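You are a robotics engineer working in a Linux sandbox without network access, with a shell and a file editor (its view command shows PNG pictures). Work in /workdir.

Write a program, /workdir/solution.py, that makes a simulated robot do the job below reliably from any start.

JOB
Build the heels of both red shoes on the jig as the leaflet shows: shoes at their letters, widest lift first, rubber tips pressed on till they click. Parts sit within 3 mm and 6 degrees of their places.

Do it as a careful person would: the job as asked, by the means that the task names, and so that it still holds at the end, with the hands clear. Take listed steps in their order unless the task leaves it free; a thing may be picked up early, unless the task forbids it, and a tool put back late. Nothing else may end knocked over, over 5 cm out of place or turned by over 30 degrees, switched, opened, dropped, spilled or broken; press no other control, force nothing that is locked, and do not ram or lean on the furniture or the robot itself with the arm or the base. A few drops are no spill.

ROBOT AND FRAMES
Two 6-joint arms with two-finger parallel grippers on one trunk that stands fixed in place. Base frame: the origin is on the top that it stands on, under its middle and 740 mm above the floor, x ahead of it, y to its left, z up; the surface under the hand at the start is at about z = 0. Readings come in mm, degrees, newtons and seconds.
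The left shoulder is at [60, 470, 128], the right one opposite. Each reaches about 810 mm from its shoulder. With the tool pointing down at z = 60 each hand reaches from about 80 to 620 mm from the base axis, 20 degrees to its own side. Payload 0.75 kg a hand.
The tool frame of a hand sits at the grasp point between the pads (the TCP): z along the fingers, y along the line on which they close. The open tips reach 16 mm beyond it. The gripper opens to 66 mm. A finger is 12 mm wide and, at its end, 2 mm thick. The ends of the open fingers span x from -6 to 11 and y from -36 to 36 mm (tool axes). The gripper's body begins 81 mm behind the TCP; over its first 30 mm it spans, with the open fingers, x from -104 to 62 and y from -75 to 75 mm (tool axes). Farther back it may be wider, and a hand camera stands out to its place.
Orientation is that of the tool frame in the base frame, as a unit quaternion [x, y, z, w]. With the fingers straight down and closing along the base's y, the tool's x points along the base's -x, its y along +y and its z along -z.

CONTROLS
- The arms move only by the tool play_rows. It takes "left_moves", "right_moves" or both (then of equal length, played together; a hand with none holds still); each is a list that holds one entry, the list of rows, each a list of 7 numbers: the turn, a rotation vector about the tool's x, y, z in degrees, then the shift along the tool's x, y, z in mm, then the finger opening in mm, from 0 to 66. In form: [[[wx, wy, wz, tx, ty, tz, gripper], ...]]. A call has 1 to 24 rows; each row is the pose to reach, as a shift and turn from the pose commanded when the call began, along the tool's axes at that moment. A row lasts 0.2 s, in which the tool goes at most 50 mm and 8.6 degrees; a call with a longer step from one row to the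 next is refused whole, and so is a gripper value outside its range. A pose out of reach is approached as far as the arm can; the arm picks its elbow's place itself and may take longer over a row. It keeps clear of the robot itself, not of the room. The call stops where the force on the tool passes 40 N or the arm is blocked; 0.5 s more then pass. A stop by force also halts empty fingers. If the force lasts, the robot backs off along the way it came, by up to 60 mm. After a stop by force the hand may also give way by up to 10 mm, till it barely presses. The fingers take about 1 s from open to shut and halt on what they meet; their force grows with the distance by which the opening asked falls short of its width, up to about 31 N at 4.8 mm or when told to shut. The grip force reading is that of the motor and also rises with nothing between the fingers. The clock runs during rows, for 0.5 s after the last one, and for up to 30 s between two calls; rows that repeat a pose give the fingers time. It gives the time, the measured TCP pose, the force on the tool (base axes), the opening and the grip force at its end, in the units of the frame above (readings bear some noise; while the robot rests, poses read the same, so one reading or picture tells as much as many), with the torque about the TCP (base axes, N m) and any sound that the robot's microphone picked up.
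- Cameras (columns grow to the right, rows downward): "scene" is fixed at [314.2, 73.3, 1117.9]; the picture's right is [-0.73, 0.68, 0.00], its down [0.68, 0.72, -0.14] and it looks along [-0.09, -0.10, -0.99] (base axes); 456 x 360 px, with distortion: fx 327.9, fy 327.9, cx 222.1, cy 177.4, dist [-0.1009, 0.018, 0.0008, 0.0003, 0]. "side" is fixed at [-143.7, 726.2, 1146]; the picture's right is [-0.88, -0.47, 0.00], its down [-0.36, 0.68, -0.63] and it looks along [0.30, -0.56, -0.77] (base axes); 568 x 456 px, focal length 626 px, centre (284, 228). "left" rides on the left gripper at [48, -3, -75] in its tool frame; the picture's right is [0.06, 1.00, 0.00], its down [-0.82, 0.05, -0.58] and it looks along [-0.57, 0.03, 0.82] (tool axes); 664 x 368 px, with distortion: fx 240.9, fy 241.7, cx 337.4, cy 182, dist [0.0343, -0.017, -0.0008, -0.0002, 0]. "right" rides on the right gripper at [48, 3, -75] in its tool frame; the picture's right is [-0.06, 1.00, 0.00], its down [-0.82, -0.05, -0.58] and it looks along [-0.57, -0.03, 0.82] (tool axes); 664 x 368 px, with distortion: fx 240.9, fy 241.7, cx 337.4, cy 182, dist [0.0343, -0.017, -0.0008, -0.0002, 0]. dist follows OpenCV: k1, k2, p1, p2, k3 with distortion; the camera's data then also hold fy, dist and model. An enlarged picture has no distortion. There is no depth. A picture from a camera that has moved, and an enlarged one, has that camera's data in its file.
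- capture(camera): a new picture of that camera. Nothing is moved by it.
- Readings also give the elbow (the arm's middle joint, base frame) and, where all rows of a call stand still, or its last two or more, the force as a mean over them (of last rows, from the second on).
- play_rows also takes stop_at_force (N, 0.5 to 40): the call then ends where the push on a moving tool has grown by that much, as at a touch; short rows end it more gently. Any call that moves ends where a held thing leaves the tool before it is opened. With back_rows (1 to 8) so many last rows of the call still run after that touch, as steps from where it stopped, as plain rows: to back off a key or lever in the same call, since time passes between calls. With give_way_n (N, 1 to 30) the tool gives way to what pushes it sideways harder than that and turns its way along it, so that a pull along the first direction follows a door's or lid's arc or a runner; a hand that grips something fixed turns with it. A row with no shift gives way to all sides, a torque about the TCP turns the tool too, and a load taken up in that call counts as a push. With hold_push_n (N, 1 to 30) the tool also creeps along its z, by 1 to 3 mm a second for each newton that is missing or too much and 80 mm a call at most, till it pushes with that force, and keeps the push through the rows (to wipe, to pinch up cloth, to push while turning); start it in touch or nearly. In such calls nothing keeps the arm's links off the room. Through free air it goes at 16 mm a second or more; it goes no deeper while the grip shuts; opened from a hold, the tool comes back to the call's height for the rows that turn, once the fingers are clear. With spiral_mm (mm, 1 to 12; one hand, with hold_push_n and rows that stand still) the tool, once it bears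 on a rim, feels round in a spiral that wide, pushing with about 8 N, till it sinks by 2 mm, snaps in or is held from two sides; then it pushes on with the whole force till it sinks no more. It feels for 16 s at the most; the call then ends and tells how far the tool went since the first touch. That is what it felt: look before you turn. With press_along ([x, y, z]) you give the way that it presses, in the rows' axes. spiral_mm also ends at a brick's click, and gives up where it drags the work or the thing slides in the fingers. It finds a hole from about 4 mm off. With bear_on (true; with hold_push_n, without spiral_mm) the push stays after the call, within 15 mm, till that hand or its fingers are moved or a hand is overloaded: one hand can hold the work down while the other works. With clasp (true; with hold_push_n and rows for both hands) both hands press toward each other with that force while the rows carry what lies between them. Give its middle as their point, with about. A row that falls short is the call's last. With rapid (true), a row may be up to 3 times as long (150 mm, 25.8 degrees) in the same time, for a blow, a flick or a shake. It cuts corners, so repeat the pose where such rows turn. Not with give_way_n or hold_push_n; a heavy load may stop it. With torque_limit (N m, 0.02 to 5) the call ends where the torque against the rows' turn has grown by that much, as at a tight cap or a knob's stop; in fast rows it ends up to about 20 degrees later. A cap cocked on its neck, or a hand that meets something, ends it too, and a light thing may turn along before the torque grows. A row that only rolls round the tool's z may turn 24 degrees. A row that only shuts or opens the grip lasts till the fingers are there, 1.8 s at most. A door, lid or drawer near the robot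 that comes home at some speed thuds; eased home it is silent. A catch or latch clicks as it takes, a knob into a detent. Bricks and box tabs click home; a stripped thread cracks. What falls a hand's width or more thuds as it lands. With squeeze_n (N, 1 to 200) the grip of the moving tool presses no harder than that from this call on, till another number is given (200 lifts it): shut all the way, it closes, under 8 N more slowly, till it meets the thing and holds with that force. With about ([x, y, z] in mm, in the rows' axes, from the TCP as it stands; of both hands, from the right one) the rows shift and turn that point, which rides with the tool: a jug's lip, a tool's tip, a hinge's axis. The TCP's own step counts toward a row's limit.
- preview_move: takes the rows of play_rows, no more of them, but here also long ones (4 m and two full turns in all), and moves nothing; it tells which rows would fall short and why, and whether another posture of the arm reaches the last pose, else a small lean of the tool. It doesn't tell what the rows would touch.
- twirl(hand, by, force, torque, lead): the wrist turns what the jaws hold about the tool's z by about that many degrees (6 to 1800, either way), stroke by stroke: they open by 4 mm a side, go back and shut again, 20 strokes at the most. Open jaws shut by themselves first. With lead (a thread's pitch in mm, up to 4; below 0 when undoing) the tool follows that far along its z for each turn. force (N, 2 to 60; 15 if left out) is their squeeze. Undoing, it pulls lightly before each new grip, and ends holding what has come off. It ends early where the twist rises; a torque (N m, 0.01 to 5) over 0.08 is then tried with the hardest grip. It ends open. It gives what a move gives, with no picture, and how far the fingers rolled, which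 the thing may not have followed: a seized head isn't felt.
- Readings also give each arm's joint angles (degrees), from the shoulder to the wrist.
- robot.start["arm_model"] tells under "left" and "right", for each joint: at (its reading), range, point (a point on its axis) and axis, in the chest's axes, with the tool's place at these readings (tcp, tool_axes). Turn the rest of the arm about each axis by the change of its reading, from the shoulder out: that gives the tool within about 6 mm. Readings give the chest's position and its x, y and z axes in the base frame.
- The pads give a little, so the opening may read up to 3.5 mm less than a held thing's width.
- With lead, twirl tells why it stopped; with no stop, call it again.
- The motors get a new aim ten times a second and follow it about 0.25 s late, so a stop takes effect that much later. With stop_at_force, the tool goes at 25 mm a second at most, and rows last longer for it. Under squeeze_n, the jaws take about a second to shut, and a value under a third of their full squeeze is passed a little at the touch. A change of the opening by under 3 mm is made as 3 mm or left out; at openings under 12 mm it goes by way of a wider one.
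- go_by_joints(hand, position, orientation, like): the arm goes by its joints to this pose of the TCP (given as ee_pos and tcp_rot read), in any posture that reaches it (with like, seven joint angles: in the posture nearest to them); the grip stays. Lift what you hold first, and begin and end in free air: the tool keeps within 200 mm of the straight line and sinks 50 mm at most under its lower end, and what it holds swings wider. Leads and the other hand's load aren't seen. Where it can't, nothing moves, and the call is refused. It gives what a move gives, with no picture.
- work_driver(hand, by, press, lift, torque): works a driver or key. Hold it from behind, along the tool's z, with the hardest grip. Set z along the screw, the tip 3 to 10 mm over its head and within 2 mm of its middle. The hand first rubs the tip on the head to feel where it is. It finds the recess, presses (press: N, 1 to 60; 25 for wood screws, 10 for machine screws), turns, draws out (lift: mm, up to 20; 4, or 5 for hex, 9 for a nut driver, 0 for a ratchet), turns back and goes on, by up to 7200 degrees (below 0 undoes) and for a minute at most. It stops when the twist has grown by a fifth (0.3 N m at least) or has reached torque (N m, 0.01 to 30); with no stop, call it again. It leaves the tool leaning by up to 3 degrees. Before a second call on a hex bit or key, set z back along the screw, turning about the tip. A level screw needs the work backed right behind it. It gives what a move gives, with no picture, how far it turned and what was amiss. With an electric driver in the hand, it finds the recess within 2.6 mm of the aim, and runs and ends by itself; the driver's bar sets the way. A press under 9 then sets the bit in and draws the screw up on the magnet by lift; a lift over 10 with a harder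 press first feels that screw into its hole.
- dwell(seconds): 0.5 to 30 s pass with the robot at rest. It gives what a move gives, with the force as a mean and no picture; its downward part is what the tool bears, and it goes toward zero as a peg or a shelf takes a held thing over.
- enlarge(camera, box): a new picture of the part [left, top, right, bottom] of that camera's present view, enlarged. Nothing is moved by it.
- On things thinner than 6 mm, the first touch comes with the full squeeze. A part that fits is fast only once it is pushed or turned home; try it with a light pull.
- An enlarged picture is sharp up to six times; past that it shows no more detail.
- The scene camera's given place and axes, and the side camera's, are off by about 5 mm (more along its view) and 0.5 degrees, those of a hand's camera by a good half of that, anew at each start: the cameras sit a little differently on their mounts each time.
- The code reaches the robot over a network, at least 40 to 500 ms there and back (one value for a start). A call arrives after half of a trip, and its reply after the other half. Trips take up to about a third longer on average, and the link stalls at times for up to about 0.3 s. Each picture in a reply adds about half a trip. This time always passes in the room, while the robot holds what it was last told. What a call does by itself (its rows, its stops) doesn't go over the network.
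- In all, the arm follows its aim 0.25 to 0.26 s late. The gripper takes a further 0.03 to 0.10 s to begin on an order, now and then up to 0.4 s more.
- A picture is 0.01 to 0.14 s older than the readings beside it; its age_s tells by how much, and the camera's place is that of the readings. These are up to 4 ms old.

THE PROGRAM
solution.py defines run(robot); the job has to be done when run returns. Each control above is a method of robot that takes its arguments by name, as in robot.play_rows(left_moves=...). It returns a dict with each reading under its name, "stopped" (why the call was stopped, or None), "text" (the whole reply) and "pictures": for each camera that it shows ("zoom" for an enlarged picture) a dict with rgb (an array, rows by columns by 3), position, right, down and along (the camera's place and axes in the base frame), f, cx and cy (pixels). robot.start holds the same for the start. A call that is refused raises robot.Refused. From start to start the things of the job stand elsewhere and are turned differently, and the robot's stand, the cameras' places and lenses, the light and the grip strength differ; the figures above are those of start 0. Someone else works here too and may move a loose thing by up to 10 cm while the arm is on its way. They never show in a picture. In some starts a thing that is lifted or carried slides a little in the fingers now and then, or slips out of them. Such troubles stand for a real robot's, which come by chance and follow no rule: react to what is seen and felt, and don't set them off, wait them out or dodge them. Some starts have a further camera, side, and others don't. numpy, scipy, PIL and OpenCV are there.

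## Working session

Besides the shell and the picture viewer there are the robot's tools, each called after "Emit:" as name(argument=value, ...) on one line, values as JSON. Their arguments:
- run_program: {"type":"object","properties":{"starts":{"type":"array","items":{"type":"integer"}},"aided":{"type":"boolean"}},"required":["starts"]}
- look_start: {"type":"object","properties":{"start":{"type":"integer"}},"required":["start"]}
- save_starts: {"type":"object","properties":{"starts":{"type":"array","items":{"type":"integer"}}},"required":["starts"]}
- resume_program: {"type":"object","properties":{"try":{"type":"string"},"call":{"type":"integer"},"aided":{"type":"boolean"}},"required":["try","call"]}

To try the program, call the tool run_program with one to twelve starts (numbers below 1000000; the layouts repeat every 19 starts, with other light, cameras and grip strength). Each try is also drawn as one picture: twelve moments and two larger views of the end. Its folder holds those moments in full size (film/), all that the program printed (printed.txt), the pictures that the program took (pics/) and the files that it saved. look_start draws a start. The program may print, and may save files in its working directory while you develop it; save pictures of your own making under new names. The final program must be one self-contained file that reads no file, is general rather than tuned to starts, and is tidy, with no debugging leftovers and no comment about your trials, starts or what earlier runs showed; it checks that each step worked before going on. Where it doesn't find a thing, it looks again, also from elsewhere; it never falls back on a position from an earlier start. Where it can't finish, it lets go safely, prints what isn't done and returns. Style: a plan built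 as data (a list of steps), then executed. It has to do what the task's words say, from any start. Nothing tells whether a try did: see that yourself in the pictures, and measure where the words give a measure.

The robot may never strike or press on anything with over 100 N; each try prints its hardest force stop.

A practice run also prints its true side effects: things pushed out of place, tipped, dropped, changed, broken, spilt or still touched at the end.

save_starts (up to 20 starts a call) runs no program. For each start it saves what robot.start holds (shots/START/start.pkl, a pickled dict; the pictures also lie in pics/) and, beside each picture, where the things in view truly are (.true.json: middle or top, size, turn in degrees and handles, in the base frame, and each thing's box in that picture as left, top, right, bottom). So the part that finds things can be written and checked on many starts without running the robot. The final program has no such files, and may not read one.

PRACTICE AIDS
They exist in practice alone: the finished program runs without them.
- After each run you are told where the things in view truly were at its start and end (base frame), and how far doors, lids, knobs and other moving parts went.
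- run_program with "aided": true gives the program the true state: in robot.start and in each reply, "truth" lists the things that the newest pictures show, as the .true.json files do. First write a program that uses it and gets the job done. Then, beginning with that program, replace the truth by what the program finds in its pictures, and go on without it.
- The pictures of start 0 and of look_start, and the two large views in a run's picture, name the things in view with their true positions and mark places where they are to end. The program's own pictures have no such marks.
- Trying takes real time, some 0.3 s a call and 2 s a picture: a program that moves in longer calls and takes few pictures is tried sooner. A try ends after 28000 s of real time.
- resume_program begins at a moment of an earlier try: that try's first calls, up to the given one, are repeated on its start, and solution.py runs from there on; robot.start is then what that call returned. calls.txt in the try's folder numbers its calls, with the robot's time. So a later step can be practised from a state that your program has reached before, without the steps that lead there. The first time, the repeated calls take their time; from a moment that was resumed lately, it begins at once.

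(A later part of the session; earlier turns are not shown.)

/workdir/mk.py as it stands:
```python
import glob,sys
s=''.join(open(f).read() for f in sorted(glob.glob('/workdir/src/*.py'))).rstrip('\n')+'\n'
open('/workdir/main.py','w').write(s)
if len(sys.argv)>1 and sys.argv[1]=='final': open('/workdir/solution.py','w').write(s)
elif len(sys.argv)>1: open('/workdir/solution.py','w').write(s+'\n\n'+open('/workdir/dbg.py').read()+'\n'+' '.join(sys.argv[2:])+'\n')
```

Emit:
run_program(starts=[200,201,202,203,204,205,206,207,208,209,210,211])

```text
start 200: the program ran to its end; ended at 567 s after 329 calls; force stops 0; side effects: none; picture: runs/033_start200/film.png
truly, at the start (base frame, mm): heeling jig middle [330.0, -25.0, 59.0], turned -90.0 degrees; left red shoe middle [347.0, 159.0, 73.0], turned -1.0 degrees; brown heel lift middle [347.0, 258.0, 20.0], turned -1.0 degrees; cream heel lift middle [262.0, 260.0, 20.0], turned -1.0 degrees; orange heel lift middle [432.0, 256.0, 20.0], turned -1.0 degrees; grey heel lift middle [349.0, 340.0, 20.0], turned -1.0 degrees; right red shoe middle [344.0, -206.0, 73.0], turned 3.0 degrees; brown heel lift middle [437.0, -383.0, 20.0], turned 3.0 degrees; cream heel lift middle [352.0, -387.0, 20.0], turned 3.0 degrees; orange heel lift middle [263.0, -310.0, 20.0], turned 3.0 degrees; grey heel lift middle [348.0, -305.0, 20.0], turned 3.0 degrees; rubber heel tip middle [434.0, 338.0, 20.0], turned -1.0 degrees; rubber heel tip middle [267.0, -392.0, 20.0], turned 3.0 degrees; duster middle [264.0, 505.0, 19.0], its own corners [[333.0, 550.0, 1.0], [312.0, 476.0, 18.0], [174.0, 454.0, 1.0], [177.0, 536.0, 11.0]], 24% lying open; cork filler middle [425.0, 700.0, 20.0], turned -90.0 degrees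; left heel parts board middle [349.0, 246.0, 51.0], turned -91.0 degrees
truly, at the end (base frame, mm): heeling jig middle [330.0, -25.0, 59.0], turned -90.0 degrees; left red shoe middle [330.0, 28.0, 89.0], turned 0.0 degrees; brown heel lift middle [245.0, 27.0, 115.0], turned 0.0 degrees; cream heel lift middle [245.0, 27.0, 122.0], turned 0.0 degrees; orange heel lift middle [245.0, 27.0, 129.0], turned 0.0 degrees; grey heel lift middle [245.0, 27.0, 136.0], turned 0.0 degrees; right red shoe middle [330.0, -77.0, 89.0], turned 0.0 degrees; brown heel lift middle [245.0, -77.0, 115.0], turned 0.0 degrees; cream heel lift middle [245.0, -76.0, 122.0], turned 0.0 degrees; orange heel lift middle [245.0, -77.0, 129.0], turned 0.0 degrees; grey heel lift middle [245.0, -76.0, 136.0], turned -2.0 degrees; rubber heel tip middle [245.0, 27.0, 144.0], turned 0.0 degrees; rubber heel tip middle [245.0, -77.0, 144.0], turned 0.0 degrees; right heel parts board middle [349.0, -293.0, 51.0], turned -87.0 degrees; left heel parts board middle [349.0, 246.0, 51.0], turned -91.0 degrees; duster middle [264.0, 505.0, 19.0], its own corners [[333.0, 550.0, 1.0], [312.0, 476.0, 18.0], [174.0, 454.0, 1.0], [177.0, 536.0, 11.0]], 24% lying open
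Both heels are built.

start 201: the program ran to its end; ended at 581 s after 339 calls; force stops 0; side effects: none; picture: runs/033_start201/film.png
truly, at the start (base frame, mm): heeling jig middle [330.0, 75.0, 59.0], turned -90.0 degrees; left red shoe middle [329.0, 279.0, 73.0], turned -5.0 degrees; brown heel lift middle [336.0, 378.0, 20.0], turned -5.0 degrees; cream heel lift middle [251.0, 386.0, 20.0], turned -5.0 degrees; orange heel lift middle [421.0, 371.0, 20.0], turned -5.0 degrees; grey heel lift middle [344.0, 460.0, 20.0], turned -5.0 degrees; right red shoe middle [340.0, -105.0, 73.0], turned 6.0 degrees; brown heel lift middle [441.0, -277.0, 20.0], turned 6.0 degrees; cream heel lift middle [356.0, -285.0, 20.0], turned 6.0 degrees; orange heel lift middle [264.0, -212.0, 20.0], turned 6.0 degrees; grey heel lift middle [348.0, -204.0, 20.0], turned 6.0 degrees; rubber heel tip middle [428.0, 452.0, 20.0], turned -5.0 degrees; rubber heel tip middle [272.0, -294.0, 20.0], turned 6.0 degrees; right heel parts board middle [349.0, -192.0, 51.0], turned -84.0 degrees; left heel parts board middle [337.0, 366.0, 51.0], turned -95.0 degrees; leaflet middle [624.0, 59.0, 133.0], turned -96.0 degrees
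truly, at the end (base frame, mm): heeling jig middle [330.0, 75.0, 59.0], turned -90.0 degrees; left red shoe middle [330.0, 128.0, 89.0], turned 0.0 degrees; brown heel lift middle [245.0, 127.0, 115.0], turned 1.0 degrees; cream heel lift middle [245.0, 127.0, 122.0], turned 0.0 degrees; orange heel lift middle [245.0, 128.0, 129.0], turned 0.0 degrees; grey heel lift middle [245.0, 127.0, 136.0], turned 0.0 degrees; right red shoe middle [330.0, 23.0, 89.0], turned 0.0 degrees; brown heel lift middle [245.0, 23.0, 115.0], turned 0.0 degrees; cream heel lift middle [245.0, 23.0, 122.0], turned 0.0 degrees; orange heel lift middle [245.0, 24.0, 129.0], turned 0.0 degrees; grey heel lift middle [245.0, 23.0, 136.0], turned 0.0 degrees; rubber heel tip middle [245.0, 127.0, 144.0], turned -1.0 degrees; rubber heel tip middle [245.0, 23.0, 144.0], turned 0.0 degrees; left heel parts board middle [337.0, 366.0, 51.0], turned -95.0 degrees; right heel parts board middle [349.0, -192.0, 51.0], turned -84.0 degrees; duster middle [264.0, 605.0, 19.0], its own corners [[333.0, 650.0, 1.0], [312.0, 576.0, 18.0], [174.0, 554.0, 1.0], [177.0, 636.0, 11.0]], 24% lying open
Both heels are built.

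start 202: the program ran to its end; ended at 714 s after 410 calls; force stops 0; side effects: none; picture: runs/033_start202/film.png
truly, at the start (base frame, mm): heeling jig middle [330.0, 75.0, 59.0], turned -90.0 degrees; left red shoe middle [338.0, 262.0, 73.0], turned 2.0 degrees; brown heel lift middle [334.0, 361.0, 20.0], turned 2.0 degrees; cream heel lift middle [249.0, 359.0, 20.0], turned 2.0 degrees; orange heel lift middle [419.0, 363.0, 20.0], turned 2.0 degrees; grey heel lift middle [332.0, 443.0, 20.0], turned 2.0 degrees; right red shoe middle [336.0, -97.0, 73.0], turned 0.0 degrees; brown heel lift middle [419.0, -278.0, 20.0], turned 0.0 degrees; cream heel lift middle [334.0, -278.0, 20.0], turned 0.0 degrees; orange heel lift middle [249.0, -196.0, 20.0], turned 0.0 degrees; grey heel lift middle [334.0, -196.0, 20.0], turned 0.0 degrees; rubber heel tip middle [417.0, 445.0, 20.0], turned 2.0 degrees; rubber heel tip middle [249.0, -278.0, 20.0], turned 0.0 degrees; right heel parts board middle [336.0, -184.0, 51.0], turned -90.0 degrees; left heel parts board middle [336.0, 349.0, 51.0], turned -88.0 degrees; leaflet middle [632.0, 37.0, 133.0], turned -92.0 degrees
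truly, at the end (base frame, mm): heeling jig middle [330.0, 75.0, 59.0], turned -90.0 degrees; left red shoe middle [330.0, 127.0, 89.0], turned -1.0 degrees; brown heel lift middle [245.0, 128.0, 115.0], turned 0.0 degrees; cream heel lift middle [244.0, 128.0, 122.0], turned -1.0 degrees; orange heel lift middle [245.0, 127.0, 129.0], turned -1.0 degrees; grey heel lift middle [245.0, 127.0, 136.0], turned -1.0 degrees; right red shoe middle [330.0, 22.0, 89.0], turned 0.0 degrees; brown heel lift middle [245.0, 23.0, 115.0], turned -1.0 degrees; cream heel lift middle [245.0, 23.0, 122.0], turned -1.0 degrees; orange heel lift middle [245.0, 24.0, 129.0], turned 0.0 degrees; grey heel lift middle [245.0, 23.0, 136.0], turned 0.0 degrees; rubber heel tip middle [245.0, 128.0, 144.0], turned 0.0 degrees; rubber heel tip middle [245.0, 24.0, 144.0], turned 0.0 degrees; left heel parts board middle [336.0, 349.0, 51.0], turned -88.0 degrees; right heel parts board middle [336.0, -184.0, 51.0], turned -90.0 degrees; duster middle [264.0, 605.0, 19.0], its own corners [[333.0, 650.0, 1.0], [312.0, 576.0, 18.0], [174.0, 554.0, 1.0], [177.0, 636.0, 11.0]], 24% lying open
Setback at 'put the orange lift on the left shoe': the left shoe is not where it was
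Setback at 'put the orange lift on the left shoe': the left orange lift did not go on
Setback at 'put the rubber tip on the right shoe': the right rubber tip did not go on
Both heels are built.

start 203: the program ran to its end; ended at 554 s after 323 calls; force stops 0; side effects: none; picture: runs/033_start203/film.png
truly, at the start (base frame, mm): heeling jig middle [330.0, 25.0, 59.0], turned -90.0 degrees; left red shoe middle [345.0, 231.0, 73.0], turned -6.0 degrees; brown heel lift middle [353.0, 330.0, 20.0], turned -6.0 degrees; cream heel lift middle [268.0, 339.0, 20.0], turned -6.0 degrees; orange heel lift middle [438.0, 322.0, 20.0], turned -6.0 degrees; grey heel lift middle [361.0, 412.0, 20.0], turned -6.0 degrees; right red shoe middle [339.0, -160.0, 73.0], turned 1.0 degrees; brown heel lift middle [424.0, -340.0, 20.0], turned 1.0 degrees; cream heel lift middle [340.0, -341.0, 20.0], turned 1.0 degrees; orange heel lift middle [254.0, -260.0, 20.0], turned 1.0 degrees; grey heel lift middle [339.0, -259.0, 20.0], turned 1.0 degrees; rubber heel tip middle [446.0, 404.0, 20.0], turned -6.0 degrees; rubber heel tip middle [255.0, -342.0, 20.0], turned 1.0 degrees; right heel parts board middle [340.0, -247.0, 51.0], turned -89.0 degrees; leaflet middle [618.0, 93.0, 133.0], turned -90.0 degrees; left heel parts board middle [353.0, 318.0, 51.0], turned -96.0 degrees
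truly, at the end (base frame, mm): heeling jig middle [330.0, 25.0, 59.0], turned -90.0 degrees; left red shoe middle [330.0, 78.0, 89.0], turned 0.0 degrees; brown heel lift middle [245.0, 77.0, 115.0], turned 0.0 degrees; cream heel lift middle [245.0, 77.0, 122.0], turned 0.0 degrees; orange heel lift middle [245.0, 77.0, 129.0], turned 0.0 degrees; grey heel lift middle [245.0, 77.0, 136.0], turned 0.0 degrees; right red shoe middle [330.0, -28.0, 89.0], turned 0.0 degrees; brown heel lift middle [245.0, -27.0, 115.0], turned 0.0 degrees; cream heel lift middle [245.0, -27.0, 122.0], turned 0.0 degrees; orange heel lift middle [245.0, -27.0, 129.0], turned 1.0 degrees; grey heel lift middle [245.0, -27.0, 136.0], turned 0.0 degrees; rubber heel tip middle [245.0, 77.0, 144.0], turned 0.0 degrees; rubber heel tip middle [245.0, -27.0, 144.0], turned 0.0 degrees; left heel parts board middle [353.0, 318.0, 51.0], turned -96.0 degrees; right heel parts board middle [341.0, -247.0, 51.0], turned -90.0 degrees; duster middle [264.0, 555.0, 19.0], its own corners [[333.0, 600.0, 1.0], [312.0, 526.0, 18.0], [174.0, 504.0, 1.0], [177.0, 586.0, 11.0]], 24% lying open
Both heels are built.

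start 204: the program ran to its end; ended at 591 s after 347 calls; force stops 0; side effects: none; picture: runs/033_start204/film.png
truly, at the start (base frame, mm): heeling jig middle [330.0, 75.0, 59.0], turned -90.0 degrees; left red shoe middle [344.0, 260.0, 73.0], turned 1.0 degrees; brown heel lift middle [340.0, 359.0, 20.0], turned 1.0 degrees; cream heel lift middle [255.0, 357.0, 20.0], turned 1.0 degrees; orange heel lift middle [425.0, 361.0, 20.0], turned 1.0 degrees; grey heel lift middle [339.0, 441.0, 20.0], turned 1.0 degrees; right red shoe middle [343.0, -92.0, 73.0], turned 0.0 degrees; brown heel lift middle [425.0, -274.0, 20.0], turned 0.0 degrees; cream heel lift middle [340.0, -274.0, 20.0], turned 0.0 degrees; orange heel lift middle [256.0, -191.0, 20.0], turned 0.0 degrees; grey heel lift middle [341.0, -192.0, 20.0], turned 0.0 degrees; rubber heel tip middle [424.0, 443.0, 20.0], turned 1.0 degrees; rubber heel tip middle [255.0, -273.0, 20.0], turned 0.0 degrees; right heel parts board middle [342.0, -180.0, 51.0], turned -90.0 degrees; left heel parts board middle [342.0, 347.0, 51.0], turned -89.0 degrees; leaflet middle [610.0, 168.0, 133.0], turned -97.0 degrees
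truly, at the end (base frame, mm): heeling jig middle [330.0, 75.0, 59.0], turned -90.0 degrees; left red shoe middle [330.0, 128.0, 89.0], turned 0.0 degrees; brown heel lift middle [245.0, 127.0, 115.0], turned 1.0 degrees; cream heel lift middle [245.0, 127.0, 122.0], turned -1.0 degrees; orange heel lift middle [245.0, 127.0, 129.0], turned 1.0 degrees; grey heel lift middle [245.0, 127.0, 136.0], turned 0.0 degrees; right red shoe middle [330.0, 22.0, 89.0], turned 0.0 degrees; brown heel lift middle [245.0, 23.0, 115.0], turned 0.0 degrees; cream heel lift middle [245.0, 23.0, 122.0], turned 0.0 degrees; orange heel lift middle [245.0, 23.0, 129.0], turned 0.0 degrees; grey heel lift middle [245.0, 23.0, 136.0], turned 0.0 degrees; rubber heel tip middle [245.0, 127.0, 144.0], turned 0.0 degrees; rubber heel tip middle [245.0, 23.0, 144.0], turned 0.0 degrees; left heel parts board middle [342.0, 347.0, 51.0], turned -89.0 degrees; right heel parts board middle [342.0, -180.0, 51.0], turned -90.0 degrees; duster middle [264.0, 605.0, 19.0], its own corners [[333.0, 650.0, 1.0], [312.0, 576.0, 18.0], [174.0, 554.0, 1.0], [177.0, 636.0, 11.0]], 24% lying open
Setback at 'put the rubber tip on the right shoe': the right rubber tip did not go on
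Setback at 'put the rubber tip on the left shoe': the left rubber tip did not go on
Both heels are built.

start 205: the program ran to its end; ended at 722 s after 388 calls; force stops 1, the hardest at 49 N; side effects: none; picture: runs/033_start205/film.png
truly, at the start (base frame, mm): heeling jig middle [330.0, 25.0, 59.0], turned -90.0 degrees; left red shoe middle [344.0, 232.0, 73.0], turned -5.0 degrees; brown heel lift middle [351.0, 331.0, 20.0], turned -5.0 degrees; cream heel lift middle [266.0, 338.0, 20.0], turned -5.0 degrees; orange heel lift middle [435.0, 324.0, 20.0], turned -5.0 degrees; grey heel lift middle [358.0, 413.0, 20.0], turned -5.0 degrees; right red shoe middle [339.0, -164.0, 73.0], turned 0.0 degrees; brown heel lift middle [422.0, -346.0, 20.0], turned 0.0 degrees; cream heel lift middle [337.0, -346.0, 20.0], turned 0.0 degrees; orange heel lift middle [252.0, -264.0, 20.0], turned 0.0 degrees; grey heel lift middle [337.0, -264.0, 20.0], turned 0.0 degrees; rubber heel tip middle [443.0, 405.0, 20.0], turned -5.0 degrees; rubber heel tip middle [252.0, -346.0, 20.0], turned 0.0 degrees; right heel parts board middle [339.0, -252.0, 51.0], turned -90.0 degrees; leaflet middle [625.0, -33.0, 133.0], turned -90.0 degrees; left heel parts board middle [351.0, 319.0, 51.0], turned -95.0 degrees
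truly, at the end (base frame, mm): heeling jig middle [330.0, 25.0, 59.0], turned -90.0 degrees; left red shoe middle [331.0, 77.0, 89.0], turned 0.0 degrees; brown heel lift middle [245.0, 76.0, 115.0], turned -1.0 degrees; cream heel lift middle [245.0, 76.0, 122.0], turned -1.0 degrees; orange heel lift middle [245.0, 77.0, 129.0], turned -2.0 degrees; grey heel lift middle [358.0, 416.0, 20.0], turned -5.0 degrees; right red shoe middle [330.0, -28.0, 89.0], turned 0.0 degrees; brown heel lift middle [245.0, -27.0, 115.0], turned 0.0 degrees; cream heel lift middle [245.0, -28.0, 122.0], turned 0.0 degrees; orange heel lift middle [245.0, -27.0, 129.0], turned 0.0 degrees; grey heel lift middle [245.0, -28.0, 136.0], turned 0.0 degrees; rubber heel tip middle [448.0, 405.0, 20.0], turned -5.0 degrees; rubber heel tip middle [252.0, -345.0, 20.0], turned 0.0 degrees; left heel parts board middle [357.0, 319.0, 51.0], turned -95.0 degrees; right heel parts board middle [339.0, -251.0, 51.0], turned -90.0 degrees; duster middle [264.0, 555.0, 19.0], its own corners [[333.0, 600.0, 1.0], [312.0, 526.0, 18.0], [174.0, 504.0, 1.0], [177.0, 586.0, 11.0]], 24% lying open
Setback at 'put the cream lift on the left shoe': the left arm was stopped in row 1 (left hand): the force on the tool passed its limit at 49 N (the readings are from after the stop); the commanded pose is now the measured one
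Setback at 'put the orange lift on the left shoe': the fingers do not get around the left orange lift
Setback at 'put the grey lift on the left shoe': the left grey lift did not go on
Setback at 'put the grey lift on the left shoe': the left grey lift did not go on
Setback at 'put the grey lift on the left shoe': the left grey lift did not go on
Setback at 'put the grey lift on the left shoe': the left grey lift did not go on
Setback at 'put the grey lift on the left shoe': the left grey lift did not go on
Setback at 'put the grey lift on the left shoe': the left grey lift did not go on
Setback at 'put the grey lift on the left shoe': the left grey lift did not go on
Setback at 'put the grey lift on the left shoe': the left grey lift did not go on
Setback at 'put the grey lift on the left shoe': the left grey lift did not go on
Setback at 'put the grey lift on the left shoe': the left grey lift did not go on
Stopped: the left grey lift did not go on
Not done: put the grey lift on the left shoe; put the rubber tip on the right shoe; press the right tip home; put the rubber tip on the left shoe; press the left tip home; make sure of the left shoe; make sure of the right shoe

start 206: the program ran to its end; ended at 685 s after 356 calls; force stops 0; side effects: none; picture: runs/033_start206/film.png
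truly, at the start (base frame, mm): heeling jig middle [330.0, 25.0, 59.0], turned -90.0 degrees; left red shoe middle [347.0, 225.0, 73.0], turned 3.0 degrees; brown heel lift middle [340.0, 324.0, 20.0], turned 3.0 degrees; cream heel lift middle [255.0, 319.0, 20.0], turned 3.0 degrees; orange heel lift middle [425.0, 329.0, 20.0], turned 3.0 degrees; grey heel lift middle [335.0, 406.0, 20.0], turned 3.0 degrees; right red shoe middle [340.0, -158.0, 73.0], turned 0.0 degrees; brown heel lift middle [423.0, -339.0, 20.0], turned 0.0 degrees; cream heel lift middle [338.0, -339.0, 20.0], turned 0.0 degrees; orange heel lift middle [253.0, -257.0, 20.0], turned 0.0 degrees; grey heel lift middle [339.0, -257.0, 20.0], turned 0.0 degrees; rubber heel tip middle [420.0, 411.0, 20.0], turned 3.0 degrees; rubber heel tip middle [254.0, -339.0, 20.0], turned 0.0 degrees; right heel parts board middle [340.0, -245.0, 51.0], turned -90.0 degrees; leaflet middle [605.0, -48.0, 133.0], turned -86.0 degrees; left heel parts board middle [342.0, 312.0, 51.0], turned -87.0 degrees
truly, at the end (base frame, mm): heeling jig middle [330.0, 25.0, 59.0], turned -90.0 degrees; left red shoe middle [331.0, 78.0, 89.0], turned 0.0 degrees; brown heel lift middle [245.0, 76.0, 115.0], turned 0.0 degrees; cream heel lift middle [245.0, 76.0, 122.0], turned 1.0 degrees; orange heel lift middle [245.0, 77.0, 129.0], turned -2.0 degrees; grey heel lift middle [245.0, 76.0, 136.0], turned 0.0 degrees; right red shoe middle [331.0, -28.0, 89.0], turned 0.0 degrees; brown heel lift middle [245.0, -27.0, 115.0], turned 0.0 degrees; cream heel lift middle [245.0, -27.0, 122.0], turned 0.0 degrees; orange heel lift middle [245.0, -27.0, 129.0], turned 0.0 degrees; grey heel lift middle [245.0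, -28.0, 136.0], turned 0.0 degrees; rubber heel tip middle [245.0, 77.0, 144.0], turned 0.0 degrees; rubber heel tip middle [245.0, -27.0, 144.0], turned 1.0 degrees; left heel parts board middle [342.0, 312.0, 51.0], turned -87.0 degrees; right heel parts board middle [340.0, -244.0, 51.0], turned -90.0 degrees; duster middle [264.0, 555.0, 19.0], its own corners [[333.0, 600.0, 1.0], [312.0, 526.0, 18.0], [174.0, 504.0, 1.0], [177.0, 586.0, 11.0]], 24% lying open
Both heels are built.

start 207: the program ran to its end; ended at 802 s after 367 calls; force stops 0; side effects: none; picture: runs/033_start207/film.png
truly, at the start (base frame, mm): heeling jig middle [330.0, -25.0, 59.0], turned -90.0 degrees; left red shoe middle [346.0, 168.0, 73.0], turned 3.0 degrees; brown heel lift middle [339.0, 267.0, 20.0], turned 3.0 degrees; cream heel lift middle [254.0, 262.0, 20.0], turned 3.0 degrees; orange heel lift middle [424.0, 271.0, 20.0], turned 3.0 degrees; grey heel lift middle [335.0, 349.0, 20.0], turned 3.0 degrees; right red shoe middle [257.0, -166.0, 29.0], turned -158.0 degrees; brown heel lift middle [421.0, -402.0, 20.0], turned 1.0 degrees; cream heel lift middle [337.0, -404.0, 20.0], turned 1.0 degrees; orange heel lift middle [250.0, -323.0, 20.0], turned 1.0 degrees; grey heel lift middle [335.0, -322.0, 20.0], turned 1.0 degrees; rubber heel tip middle [420.0, 353.0, 20.0], turned 3.0 degrees; rubber heel tip middle [252.0, -405.0, 20.0], turned 1.0 degrees; right heel parts board middle [337.0, -310.0, 51.0], turned -89.0 degrees; left heel parts board middle [341.0, 255.0, 51.0], turned -87.0 degrees; leaflet middle [611.0, -121.0, 133.0], turned -96.0 degrees
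truly, at the end (base frame, mm): heeling jig middle [330.0, -25.0, 59.0], turned -90.0 degrees; left red shoe middle [330.0, 28.0, 89.0], turned 0.0 degrees; brown heel lift middle [245.0, 27.0, 115.0], turned 0.0 degrees; cream heel lift middle [245.0, 27.0, 122.0], turned 0.0 degrees; orange heel lift middle [245.0, 27.0, 129.0], turned 0.0 degrees; grey heel lift middle [245.0, 28.0, 136.0], turned 0.0 degrees; right red shoe middle [330.0, -78.0, 89.0], turned 0.0 degrees; brown heel lift middle [245.0, -77.0, 115.0], turned 0.0 degrees; cream heel lift middle [245.0, -77.0, 122.0], turned 0.0 degrees; orange heel lift middle [245.0, -78.0, 129.0], turned 0.0 degrees; grey heel lift middle [245.0, -78.0, 136.0], turned 0.0 degrees; rubber heel tip middle [245.0, 27.0, 144.0], turned 0.0 degrees; rubber heel tip middle [245.0, -77.0, 144.0], turned 0.0 degrees; right heel parts board middle [337.0, -310.0, 51.0], turned -89.0 degrees; left heel parts board middle [342.0, 255.0, 51.0], turned -87.0 degrees; duster middle [264.0, 505.0, 19.0], its own corners [[333.0, 550.0, 1.0], [312.0, 476.0, 18.0], [174.0, 454.0, 1.0], [177.0, 536.0, 11.0]], 24% lying open
Setback at 'set the right shoe on the jig': the right shoe has yet to be taken by its waist
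Both heels are built.

start 208: the program ran to its end; ended at 633 s after 361 calls; force stops 0; side effects: none; picture: runs/033_start208/film.png
truly, at the start (base frame, mm): heeling jig middle [330.0, 75.0, 59.0], turned -90.0 degrees; left red shoe middle [326.0, 258.0, 73.0], turned -9.0 degrees; brown heel lift middle [340.0, 357.0, 20.0], turned -9.0 degrees; cream heel lift middle [256.0, 370.0, 20.0], turned -9.0 degrees; orange heel lift middle [424.0, 344.0, 20.0], turned -9.0 degrees; grey heel lift middle [352.0, 438.0, 20.0], turned -9.0 degrees; right red shoe middle [325.0, -110.0, 73.0], turned 7.0 degrees; brown heel lift middle [428.0, -281.0, 20.0], turned 7.0 degrees; cream heel lift middle [344.0, -291.0, 20.0], turned 7.0 degrees; orange heel lift middle [250.0, -219.0, 20.0], turned 7.0 degrees; grey heel lift middle [335.0, -209.0, 20.0], turned 7.0 degrees; rubber heel tip middle [436.0, 425.0, 20.0], turned -9.0 degrees; rubber heel tip middle [260.0, -300.0, 20.0], turned 7.0 degrees; right heel parts board middle [335.0, -197.0, 51.0], turned -83.0 degrees; left heel parts board middle [339.0, 345.0, 51.0], turned -99.0 degrees; leaflet middle [602.0, 53.0, 133.0], turned -91.0 degrees
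truly, at the end (base frame, mm): heeling jig middle [330.0, 75.0, 59.0], turned -90.0 degrees; left red shoe middle [330.0, 128.0, 89.0], turned 0.0 degrees; brown heel lift middle [245.0, 127.0, 115.0], turned 1.0 degrees; cream heel lift middle [245.0, 127.0, 122.0], turned 0.0 degrees; orange heel lift middle [245.0, 127.0, 129.0], turned 0.0 degrees; grey heel lift middle [245.0, 127.0, 136.0], turned 1.0 degrees; right red shoe middle [330.0, 22.0, 89.0], turned 0.0 degrees; brown heel lift middle [244.0, 23.0, 115.0], turned 0.0 degrees; cream heel lift middle [244.0, 22.0, 122.0], turned 0.0 degrees; orange heel lift middle [245.0, 22.0, 129.0], turned 0.0 degrees; grey heel lift middle [245.0, 22.0, 136.0], turned 0.0 degrees; rubber heel tip middle [245.0, 127.0, 144.0], turned 0.0 degrees; rubber heel tip middle [245.0, 23.0, 144.0], turned 0.0 degrees; left heel parts board middle [340.0, 345.0, 51.0], turned -99.0 degrees; right heel parts board middle [335.0, -197.0, 51.0], turned -83.0 degrees; duster middle [264.0, 605.0, 19.0], its own corners [[333.0, 650.0, 1.0], [312.0, 576.0, 18.0], [174.0, 554.0, 1.0], [177.0, 636.0, 11.0]], 24% lying open
Setback at 'put the rubber tip on the right shoe': the right rubber tip did not go on
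Both heels are built.

start 209: the program ran to its end; ended at 583 s after 334 calls; force stops 0; side effects: none; picture: runs/033_start209/film.png
truly, at the start (base frame, mm): heeling jig middle [330.0, -25.0, 59.0], turned -90.0 degrees; left red shoe middle [342.0, 175.0, 73.0], turned 1.0 degrees; brown heel lift middle [339.0, 275.0, 20.0], turned 1.0 degrees; cream heel lift middle [254.0, 274.0, 20.0], turned 1.0 degrees; orange heel lift middle [424.0, 275.0, 20.0], turned 1.0 degrees; grey heel lift middle [338.0, 357.0, 20.0], turned 1.0 degrees; right red shoe middle [346.0, -217.0, 73.0], turned 1.0 degrees; brown heel lift middle [432.0, -397.0, 20.0], turned 1.0 degrees; cream heel lift middle [347.0, -398.0, 20.0], turned 1.0 degrees; orange heel lift middle [261.0, -317.0, 20.0], turned 1.0 degrees; grey heel lift middle [346.0, -316.0, 20.0], turned 1.0 degrees; rubber heel tip middle [424.0, 357.0, 20.0], turned 1.0 degrees; rubber heel tip middle [262.0, -399.0, 20.0], turned 1.0 degrees; right heel parts board middle [347.0, -304.0, 51.0], turned -89.0 degrees; left heel parts board middle [341.0, 263.0, 51.0], turned -89.0 degrees; leaflet middle [611.0, 11.0, 133.0], turned -85.0 degrees
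truly, at the end (base frame, mm): heeling jig middle [330.0, -25.0, 59.0], turned -90.0 degrees; left red shoe middle [330.0, 28.0, 89.0], turned 0.0 degrees; brown heel lift middle [245.0, 27.0, 115.0], turned 0.0 degrees; cream heel lift middle [245.0, 27.0, 122.0], turned 0.0 degrees; orange heel lift middle [245.0, 27.0, 129.0], turned 2.0 degrees; grey heel lift middle [245.0, 27.0, 136.0], turned 0.0 degrees; right red shoe middle [330.0, -78.0, 89.0], turned 0.0 degrees; brown heel lift middle [245.0, -78.0, 115.0], turned 0.0 degrees; cream heel lift middle [245.0, -78.0, 122.0], turned 0.0 degrees; orange heel lift middle [245.0, -77.0, 129.0], turned 1.0 degrees; grey heel lift middle [245.0, -77.0, 136.0], turned 0.0 degrees; rubber heel tip middle [245.0, 27.0, 144.0], turned -1.0 degrees; rubber heel tip middle [245.0, -77.0, 144.0], turned 0.0 degrees; right heel parts board middle [347.0, -304.0, 51.0], turned -89.0 degrees; left heel parts board middle [341.0, 262.0, 51.0], turned -89.0 degrees; duster middle [264.0, 505.0, 19.0], its own corners [[333.0, 550.0, 1.0], [312.0, 476.0, 18.0], [174.0, 454.0, 1.0], [177.0, 536.0, 11.0]], 24% lying open
Both heels are built.

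start 210: the program ran to its end; ended at 815 s after 452 calls; force stops 0; side effects: none; picture: runs/033_start210/film.png
truly, at the start (base frame, mm): heeling jig middle [330.0, 75.0, 59.0], turned -90.0 degrees; left red shoe middle [343.0, 246.0, 73.0], turned -2.0 degrees; brown heel lift middle [345.0, 345.0, 20.0], turned -2.0 degrees; cream heel lift middle [260.0, 349.0, 20.0], turned -2.0 degrees; orange heel lift middle [430.0, 342.0, 20.0], turned -2.0 degrees; grey heel lift middle [349.0, 427.0, 20.0], turned -2.0 degrees; right red shoe middle [327.0, -114.0, 73.0], turned 7.0 degrees; brown heel lift middle [432.0, -283.0, 20.0], turned 7.0 degrees; cream heel lift middle [348.0, -294.0, 20.0], turned 7.0 degrees; orange heel lift middle [253.0, -223.0, 20.0], turned 7.0 degrees; grey heel lift middle [338.0, -212.0, 20.0], turned 7.0 degrees; rubber heel tip middle [434.0, 424.0, 20.0], turned -2.0 degrees; rubber heel tip middle [264.0, -304.0, 20.0], turned 7.0 degrees; right heel parts board middle [338.0, -200.0, 51.0], turned -83.0 degrees; left heel parts board middle [346.0, 333.0, 51.0], turned -92.0 degrees; leaflet middle [614.0, -8.0, 133.0], turned -94.0 degrees
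truly, at the end (base frame, mm): heeling jig middle [330.0, 75.0, 59.0], turned -90.0 degrees; left red shoe middle [330.0, 128.0, 89.0], turned 0.0 degrees; brown heel lift middle [244.0, 127.0, 115.0], turned 0.0 degrees; cream heel lift middle [245.0, 127.0, 122.0], turned 0.0 degrees; orange heel lift middle [245.0, 127.0, 129.0], turned 0.0 degrees; grey heel lift middle [245.0, 127.0, 136.0], turned 0.0 degrees; right red shoe middle [330.0, 22.0, 89.0], turned 0.0 degrees; brown heel lift middle [245.0, 23.0, 115.0], turned 0.0 degrees; cream heel lift middle [245.0, 23.0, 122.0], turned 0.0 degrees; orange heel lift middle [245.0, 23.0, 129.0], turned 0.0 degrees; grey heel lift middle [245.0, 23.0, 136.0], turned 0.0 degrees; rubber heel tip middle [245.0, 127.0, 144.0], turned 0.0 degrees; rubber heel tip middle [245.0, 23.0, 144.0], turned 0.0 degrees; left heel parts board middle [347.0, 333.0, 51.0], turned -92.0 degrees; right heel parts board middle [338.0, -200.0, 51.0], turned -83.0 degrees; duster middle [264.0, 605.0, 19.0], its own corners [[333.0, 650.0, 1.0], [312.0, 576.0, 18.0], [174.0, 554.0, 1.0], [177.0, 636.0, 11.0]], 24% lying open
Setback at 'put the cream lift on the right shoe': the right cream lift is not where it was
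Setback at 'put the cream lift on the right shoe': the right cream lift is not where it was
Setback at 'put the cream lift on the right shoe': the right cream lift is not where it was
Setback at 'put the cream lift on the right shoe': the right cream lift is not where it was
Setback at 'put the cream lift on the right shoe': the right cream lift is not where it was
Setback at 'put the grey lift on the right shoe': the right grey lift is not where it was
Setback at 'put the grey lift on the right shoe': the right grey lift is not where it was
Setback at 'put the grey lift on the right shoe': the right grey lift is not where it was
Setback at 'put the grey lift on the right shoe': the right grey lift is not where it was
Setback at 'put the grey lift on the right shoe': the right grey lift is not where it was
Setback at 'put the grey lift on the right shoe': the right shoe is not where it was
Setback at 'put the grey lift on the right shoe': the right grey lift is not where it was
Setback at 'put the grey lift on the right shoe': the right grey lift is not where it was
Both heels are built.

start 211: the program ran to its end; ended at 765 s after 420 calls; force stops 0; side effects: none; picture: runs/033_start211/film.png
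truly, at the start (base frame, mm): heeling jig middle [330.0, 75.0, 59.0], turned -90.0 degrees; left red shoe middle [314.0, 243.0, 67.0], turned -1.0 degrees; brown heel lift middle [338.0, 357.0, 20.0], turned 0.0 degrees; cream heel lift middle [253.0, 357.0, 20.0], turned 0.0 degrees; orange heel lift middle [423.0, 357.0, 20.0], turned 0.0 degrees; grey heel lift middle [339.0, 439.0, 20.0], turned 0.0 degrees; right red shoe middle [303.0, -77.0, 33.0], turned -147.0 degrees; brown heel lift middle [448.0, -288.0, 20.0], turned -2.0 degrees; cream heel lift middle [364.0, -285.0, 20.0], turned -2.0 degrees; orange heel lift middle [281.0, -200.0, 20.0], turned -2.0 degrees; grey heel lift middle [366.0, -203.0, 20.0], turned -2.0 degrees; rubber heel tip middle [424.0, 439.0, 20.0], turned 0.0 degrees; rubber heel tip middle [279.0, -282.0, 20.0], turned -2.0 degrees; right heel parts board middle [368.0, -191.0, 51.0], turned -92.0 degrees; left heel parts board middle [340.0, 345.0, 51.0], turned -90.0 degrees; leaflet middle [636.0, 131.0, 133.0], turned -93.0 degrees
truly, at the end (base frame, mm): heeling jig middle [330.0, 75.0, 59.0], turned -90.0 degrees; left red shoe middle [330.0, 128.0, 89.0], turned 0.0 degrees; brown heel lift middle [245.0, 128.0, 115.0], turned 0.0 degrees; cream heel lift middle [245.0, 127.0, 122.0], turned 0.0 degrees; orange heel lift middle [245.0, 127.0, 129.0], turned 0.0 degrees; grey heel lift middle [245.0, 128.0, 136.0], turned 0.0 degrees; right red shoe middle [330.0, 22.0, 89.0], turned 0.0 degrees; brown heel lift middle [245.0, 23.0, 115.0], turned 0.0 degrees; cream heel lift middle [245.0, 23.0, 122.0], turned 0.0 degrees; orange heel lift middle [245.0, 23.0, 129.0], turned 1.0 degrees; grey heel lift middle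 [245.0, 23.0, 136.0], turned 0.0 degrees; rubber heel tip middle [245.0, 127.0, 144.0], turned 0.0 degrees; rubber heel tip middle [245.0, 23.0, 144.0], turned 0.0 degrees; left heel parts board middle [340.0, 345.0, 51.0], turned -90.0 degrees; right heel parts board middle [368.0, -191.0, 51.0], turned -92.0 degrees; duster middle [264.0, 605.0, 19.0], its own corners [[333.0, 650.0, 1.0], [312.0, 576.0, 18.0], [174.0, 554.0, 1.0], [177.0, 636.0, 11.0]], 24% lying open
Setback at 'set the right shoe on the jig': the right shoe has yet to be taken by its waist
Both heels are built.
```

```bash
cd /workdir && cp solution.py tmp/final_033.py && python mk.py dev && ls runs/033_start205 && head -5 runs/033_start205/calls.txt | cut -c1-200 && grep -n -i "limit" runs/033_start205/calls.txt | cut -c1-250
```

```text
calls.txt
film
film.png
pics
printed.txt
solution.py
1 3.0 s play_rows
2 4.8 s play_rows
3 6.2 s play_rows
4 9.0 s play_rows
5 9.3 s capture
```

Emit:
run_program(starts=[205,210])

```text
start 205: the program ran to its end; ended at 734 s after 381 calls; force stops 2, the hardest at 40 N; side effects: none; picture: runs/034_start205/film.png
truly, at the start (base frame, mm): heeling jig middle [330.0, 25.0, 59.0], turned -90.0 degrees; left red shoe middle [344.0, 232.0, 73.0], turned -5.0 degrees; brown heel lift middle [351.0, 331.0, 20.0], turned -5.0 degrees; cream heel lift middle [266.0, 338.0, 20.0], turned -5.0 degrees; orange heel lift middle [435.0, 324.0, 20.0], turned -5.0 degrees; grey heel lift middle [358.0, 413.0, 20.0], turned -5.0 degrees; right red shoe middle [339.0, -164.0, 73.0], turned 0.0 degrees; brown heel lift middle [422.0, -346.0, 20.0], turned 0.0 degrees; cream heel lift middle [337.0, -346.0, 20.0], turned 0.0 degrees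; orange heel lift middle [252.0, -264.0, 20.0], turned 0.0 degrees; grey heel lift middle [337.0, -264.0, 20.0], turned 0.0 degrees; rubber heel tip middle [443.0, 405.0, 20.0], turned -5.0 degrees; rubber heel tip middle [252.0, -346.0, 20.0], turned 0.0 degrees; right heel parts board middle [339.0, -252.0, 51.0], turned -90.0 degrees; leaflet middle [625.0, -33.0, 133.0], turned -90.0 degrees; left heel parts board middle [351.0, 319.0, 51.0], turned -95.0 degrees
truly, at the end (base frame, mm): heeling jig middle [330.0, 25.0, 59.0], turned -90.0 degrees; left red shoe middle [331.0, 77.0, 89.0], turned 0.0 degrees; brown heel lift middle [245.0, 77.0, 115.0], turned -1.0 degrees; cream heel lift middle [245.0, 76.0, 122.0], turned -1.0 degrees; orange heel lift middle [245.0, 76.0, 129.0], turned -2.0 degrees; grey heel lift middle [359.0, 419.0, 20.0], turned -4.0 degrees; right red shoe middle [331.0, -28.0, 89.0], turned 0.0 degrees; brown heel lift middle [245.0, -27.0, 115.0], turned 0.0 degrees; cream heel lift middle [245.0, -27.0, 122.0], turned 0.0 degrees; orange heel lift middle [245.0, -27.0, 129.0], turned 0.0 degrees; grey heel lift middle [246.0, -28.0, 136.0], turned 0.0 degrees; rubber heel tip middle [446.0, 407.0, 20.0], turned -5.0 degrees; rubber heel tip middle [252.0, -346.0, 20.0], turned 0.0 degrees; left heel parts board middle [354.0, 321.0, 51.0], turned -95.0 degrees; right heel parts board middle [339.0, -252.0, 51.0], turned -90.0 degrees; duster middle [264.0, 555.0, 19.0], its own corners [[333.0, 600.0, 1.0], [312.0, 526.0, 18.0], [174.0, 504.0, 1.0], [177.0, 586.0, 11.0]], 24% lying open
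Setback at 'put the cream lift on the left shoe': the left arm was stopped in row 3 (left hand): the force on the tool passed its limit at 40 N (the readings are from after the stop); the commanded pose is now the measured one
Setback at 'put the cream lift on the left shoe': the left arm was stopped in row 1 (left hand): the force on the tool passed its limit at 40 N (the readings are from after the stop); the commanded pose is now the measured one
Setback at 'put the grey lift on the left shoe': the left grey lift did not go on
Setback at 'put the grey lift on the left shoe': the left grey lift did not go on
Setback at 'put the grey lift on the left shoe': the left grey lift did not go on
Setback at 'put the grey lift on the left shoe': the left grey lift did not go on
Setback at 'put the grey lift on the left shoe': the left grey lift did not go on
Setback at 'put the grey lift on the left shoe': the left grey lift did not go on
Setback at 'put the grey lift on the left shoe': the left grey lift did not go on
Setback at 'put the grey lift on the left shoe': the left grey lift did not go on
Setback at 'put the grey lift on the left shoe': the left grey lift did not go on
Setback at 'put the grey lift on the left shoe': the left grey lift did not go on
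Stopped: the left grey lift did not go on
Not done: put the grey lift on the left shoe; put the rubber tip on the right shoe; press the right tip home; put the rubber tip on the left shoe; press the left tip home; make sure of the left shoe; make sure of the right shoe

start 210: the program ran to its end; ended at 645 s after 311 calls; force stops 0; side effects: none; picture: runs/034_start210/film.png
truly, at the start (base frame, mm): heeling jig middle [330.0, 75.0, 59.0], turned -90.0 degrees; left red shoe middle [343.0, 246.0, 73.0], turned -2.0 degrees; brown heel lift middle [345.0, 345.0, 20.0], turned -2.0 degrees; cream heel lift middle [260.0, 349.0, 20.0], turned -2.0 degrees; orange heel lift middle [430.0, 342.0, 20.0], turned -2.0 degrees; grey heel lift middle [349.0, 427.0, 20.0], turned -2.0 degrees; right red shoe middle [327.0, -114.0, 73.0], turned 7.0 degrees; brown heel lift middle [432.0, -283.0, 20.0], turned 7.0 degrees; cream heel lift middle [348.0, -294.0, 20.0], turned 7.0 degrees; orange heel lift middle [253.0, -223.0, 20.0], turned 7.0 degrees; grey heel lift middle [338.0, -212.0, 20.0], turned 7.0 degrees; rubber heel tip middle [434.0, 424.0, 20.0], turned -2.0 degrees; rubber heel tip middle [264.0, -304.0, 20.0], turned 7.0 degrees; right heel parts board middle [338.0, -200.0, 51.0], turned -83.0 degrees; left heel parts board middle [346.0, 333.0, 51.0], turned -92.0 degrees; leaflet middle [614.0, -8.0, 133.0], turned -94.0 degrees
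truly, at the end (base frame, mm): heeling jig middle [330.0, 75.0, 59.0], turned -90.0 degrees; left red shoe middle [330.0, 128.0, 89.0], turned 0.0 degrees; brown heel lift middle [245.0, 127.0, 115.0], turned 0.0 degrees; cream heel lift middle [245.0, 127.0, 122.0], turned 0.0 degrees; orange heel lift middle [245.0, 127.0, 129.0], turned 0.0 degrees; grey heel lift middle [349.0, 427.0, 20.0], turned -2.0 degrees; right red shoe middle [330.0, 22.0, 89.0], turned 0.0 degrees; brown heel lift middle [245.0, 24.0, 115.0], turned 0.0 degrees; cream heel lift middle [245.0, 24.0, 122.0], turned 0.0 degrees; orange heel lift middle [245.0, 24.0, 129.0], turned 0.0 degrees; grey heel lift middle [134.0, -362.0, 4.0], turned -128.0 degrees; rubber heel tip middle [434.0, 424.0, 20.0], turned -2.0 degrees; rubber heel tip middle [263.0, -305.0, 20.0], turned 5.0 degrees; left heel parts board middle [347.0, 333.0, 51.0], turned -92.0 degrees; right heel parts board middle [338.0, -200.0, 51.0], turned -83.0 degrees; duster middle [264.0, 605.0, 19.0], its own corners [[333.0, 650.0, 1.0], [312.0, 576.0, 18.0], [174.0, 554.0, 1.0], [177.0, 636.0, 11.0]], 24% lying open
Setback at 'put the orange lift on the right shoe': the right orange lift is not where it was
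Setback at 'put the grey lift on the right shoe': the right grey lift is not where it was
Setback at 'put the grey lift on the right shoe': the right grey lift is not where it was
Setback at 'put the grey lift on the right shoe': the right grey lift is not where it was
Setback at 'put the grey lift on the right shoe': the right shoe is not where it was
Setback at 'put the grey lift on the right shoe': the right grey lift is not where it was
Setback at 'put the grey lift on the right shoe': the right grey lift is not in the fingers
Setback at 'put the grey lift on the right shoe': the right arm was out of reach
Setback at 'put the grey lift on the right shoe': the right arm was out of reach
Setback at 'put the grey lift on the right shoe': the right arm was out of reach
Setback at 'put the grey lift on the right shoe': the right arm was out of reach
Stopped: the right arm was out of reach
Not done: put the grey lift on the right shoe; put the grey lift on the left shoe; put the rubber tip on the right shoe; press the right tip home; put the rubber tip on the left shoe; press the left tip home; make sure of the left shoe; make sure of the right shoe
```

```bash
cd /workdir && tail -2 runs/034_start205/trace.txt | cut -c1-250; cat > q.sh <<'EOF'
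#!/bin/bash
# q.sh RUNDIR pattern nbefore nafter [occurrence]
n=$(grep -n "$2" /workdir/runs/$1/trace.txt | sed -n "${5:-1}p" | cut -d: -f1)
sed -n "$((n-$3)),$((n+$4))p" /workdir/runs/$1/trace.txt | sed 's/  */ /g; s/\[ /[/g; s/ \]/]/g; s/ cpu.*//; s/ sd .*//; s/ call [0-9]*//; s/ tool \[.*//; s/; the commanded.*//; s/(the readings.*//' | cut -c1-150
EOF
chmod +x q.sh; ./q.sh 034_start205 "SETBACK the left arm was stopped" 24 3
```

```text
right bias [ 0.3  0.5 -0.2 -3.4 -0.2  3.1] mount [ 0.3 -0.4  0.1  2.9  2.  -4.3] fingers [-0.  -0.2 -0.2 -0.3  0.1 -0.3] stand [-0.1 -0.1  0.1  4.4  4.1  0.9] lag [-0.5 -0.6  1.   0.5 -0.4 -0.4] slack [0.6 1.  0.7 0.3 0.1 0.4]
left bias [ 0.2 -0.3 -0.5  0.1 -2.   0.3] mount [ 0.3 -0.8  0.6  2.4 -1.   4.4] fingers [-0.4 -0.1 -0.6  0.3 -0.2 -1.2] stand [ 0.1  0.2 -0.   1.  -0.5  6.4] lag [-0.3  0.   0.6  0.1 -0.5 -0.3] slack [0.7 0.9 0.9 0.  0.  1. ]
 play right 10 t298 [267.7 -26.2 164.4] ypr[-0.1 -1.1 -3.1] trail [-1.3 1.9 2.7] F [-0.2 0.3 2.4] w 49.7 
PIC 53 right
 + right cream lift n66 sup1.00 sur2 col0.61 in hand [-10.4 0.2 -14.3] ypr[-0.3 0.8 3.3]
 + right shoe n90 sup1.00 sur2 col0.56 in jig [-83.6 -52.2 111.8] ypr[0.1 -0.3 -0.2]
 play right 7 t301 [267.7 -26.2 149.2] ypr[0.1 -1. -3.8] trail [-1.3 2. 2.7] F [-1. 1.1 1.7] w 49.7 
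 == advance 0.1 miss [-0.1 0.1 0.1]
PIC 54 right
 + right cream lift n66 sup0.94 sur1 col0.62 in hand [-10.4 0.2 -14.1] ypr[-0.3 0.9 3.6]
 play right 6 t304 [267.8 -26.2 138.3] ypr[0.2 -1. -3.8] trail [-1.2 2.1 2.8] F [0. 0.2 2.2] w 49.7 
 == advance 0.2 miss [-0. 0. 0.2]
 play right 1 t305 [268.3 -26.3 137.7] ypr[0.2 -1.1 -4.] trail [-0.7 1.9 2.2] F [0.1 -0.1 0.9] w 65.5 
 play right 10 t308 [268.4 -27.5 196.6] ypr[0.2 -1.1 -4.1] trail [-2. -0.9 -1.9] F [-3.3 -7.5 -1.9] w 65.5 
PIC 55 right
 + right shoe n108 sup0.95 sur3 col0.62 in jig [-83.5 -52.2 111.7] ypr[0.1 -0.3 -0.2]
 + right cream lift n64 sup0.94 sur2 col0.68 in right shoe [0.1 0.1 7.4] ypr[-0.3 -0.1 -0.]
 play right 11 t313 [291.2 -328.8 236.7] ypr[0.3 0.3 0.2] trail [2.1 2.4 0.] F [3.3 2.6 2.5] w 65.5 
STEP put the cream lift on the left shoe
 play left 13 t316 [291.8 335.7 81.8] ypr[-6.1 0.4 -1.3] trail [0.4 -3.6 4.] F [0.6 -1.5 2.7] w 66.1 
PIC 56 left
 + left cream lift n66 sup1.00 sur0 col0.44 in room [282.3 338.5 15.7] ypr[-5. -0.2 0.]
 play left 10 t320 [293. 337.6 46.1] ypr[-5.9 0.1 -0.3] trail [1.4 -3.9 4.1] F [1. -0.5 2.6] w 66.1 
PIC 57 left
 + left cream lift n75 sup0.92 sur3 col0.44 in room [282.8 338.9 15.5] ypr[-5.1 -0.4 0.2]
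 play left 7 t323 [293.5 337.6 33.4] ypr[-5.8 0. -0.5] trail [2.3 -4.5 8.7] F [-4. -0.1 23.6] w 66.1 
SETBACK the left arm was stopped in row 3 (left hand): the force on the tool passed its limit at 40 N 
 play left 3 t324 [293.5 337.6 33.4] ypr[-5.8 -0.1 -0.5] trail [0. 0. 0.] F [0.8 -0.4 5.] w 66.1 stopped in row 3 (left hand): the force on the tool p
 play left 3 t326 [288.4 342.7 59.4] ypr[-6.1 1.8 0.9] trail [-4.2 1.1 -4.5] F [-1.4 0.6 -3.1] w 66.1 
 play left 1 t327 [288.5 342.8 59.7] ypr[-5.9 1.8 0.9] trail [-4.1 1.2 -4.2] F [0. 0.3 -3.3] w 66.1 
```

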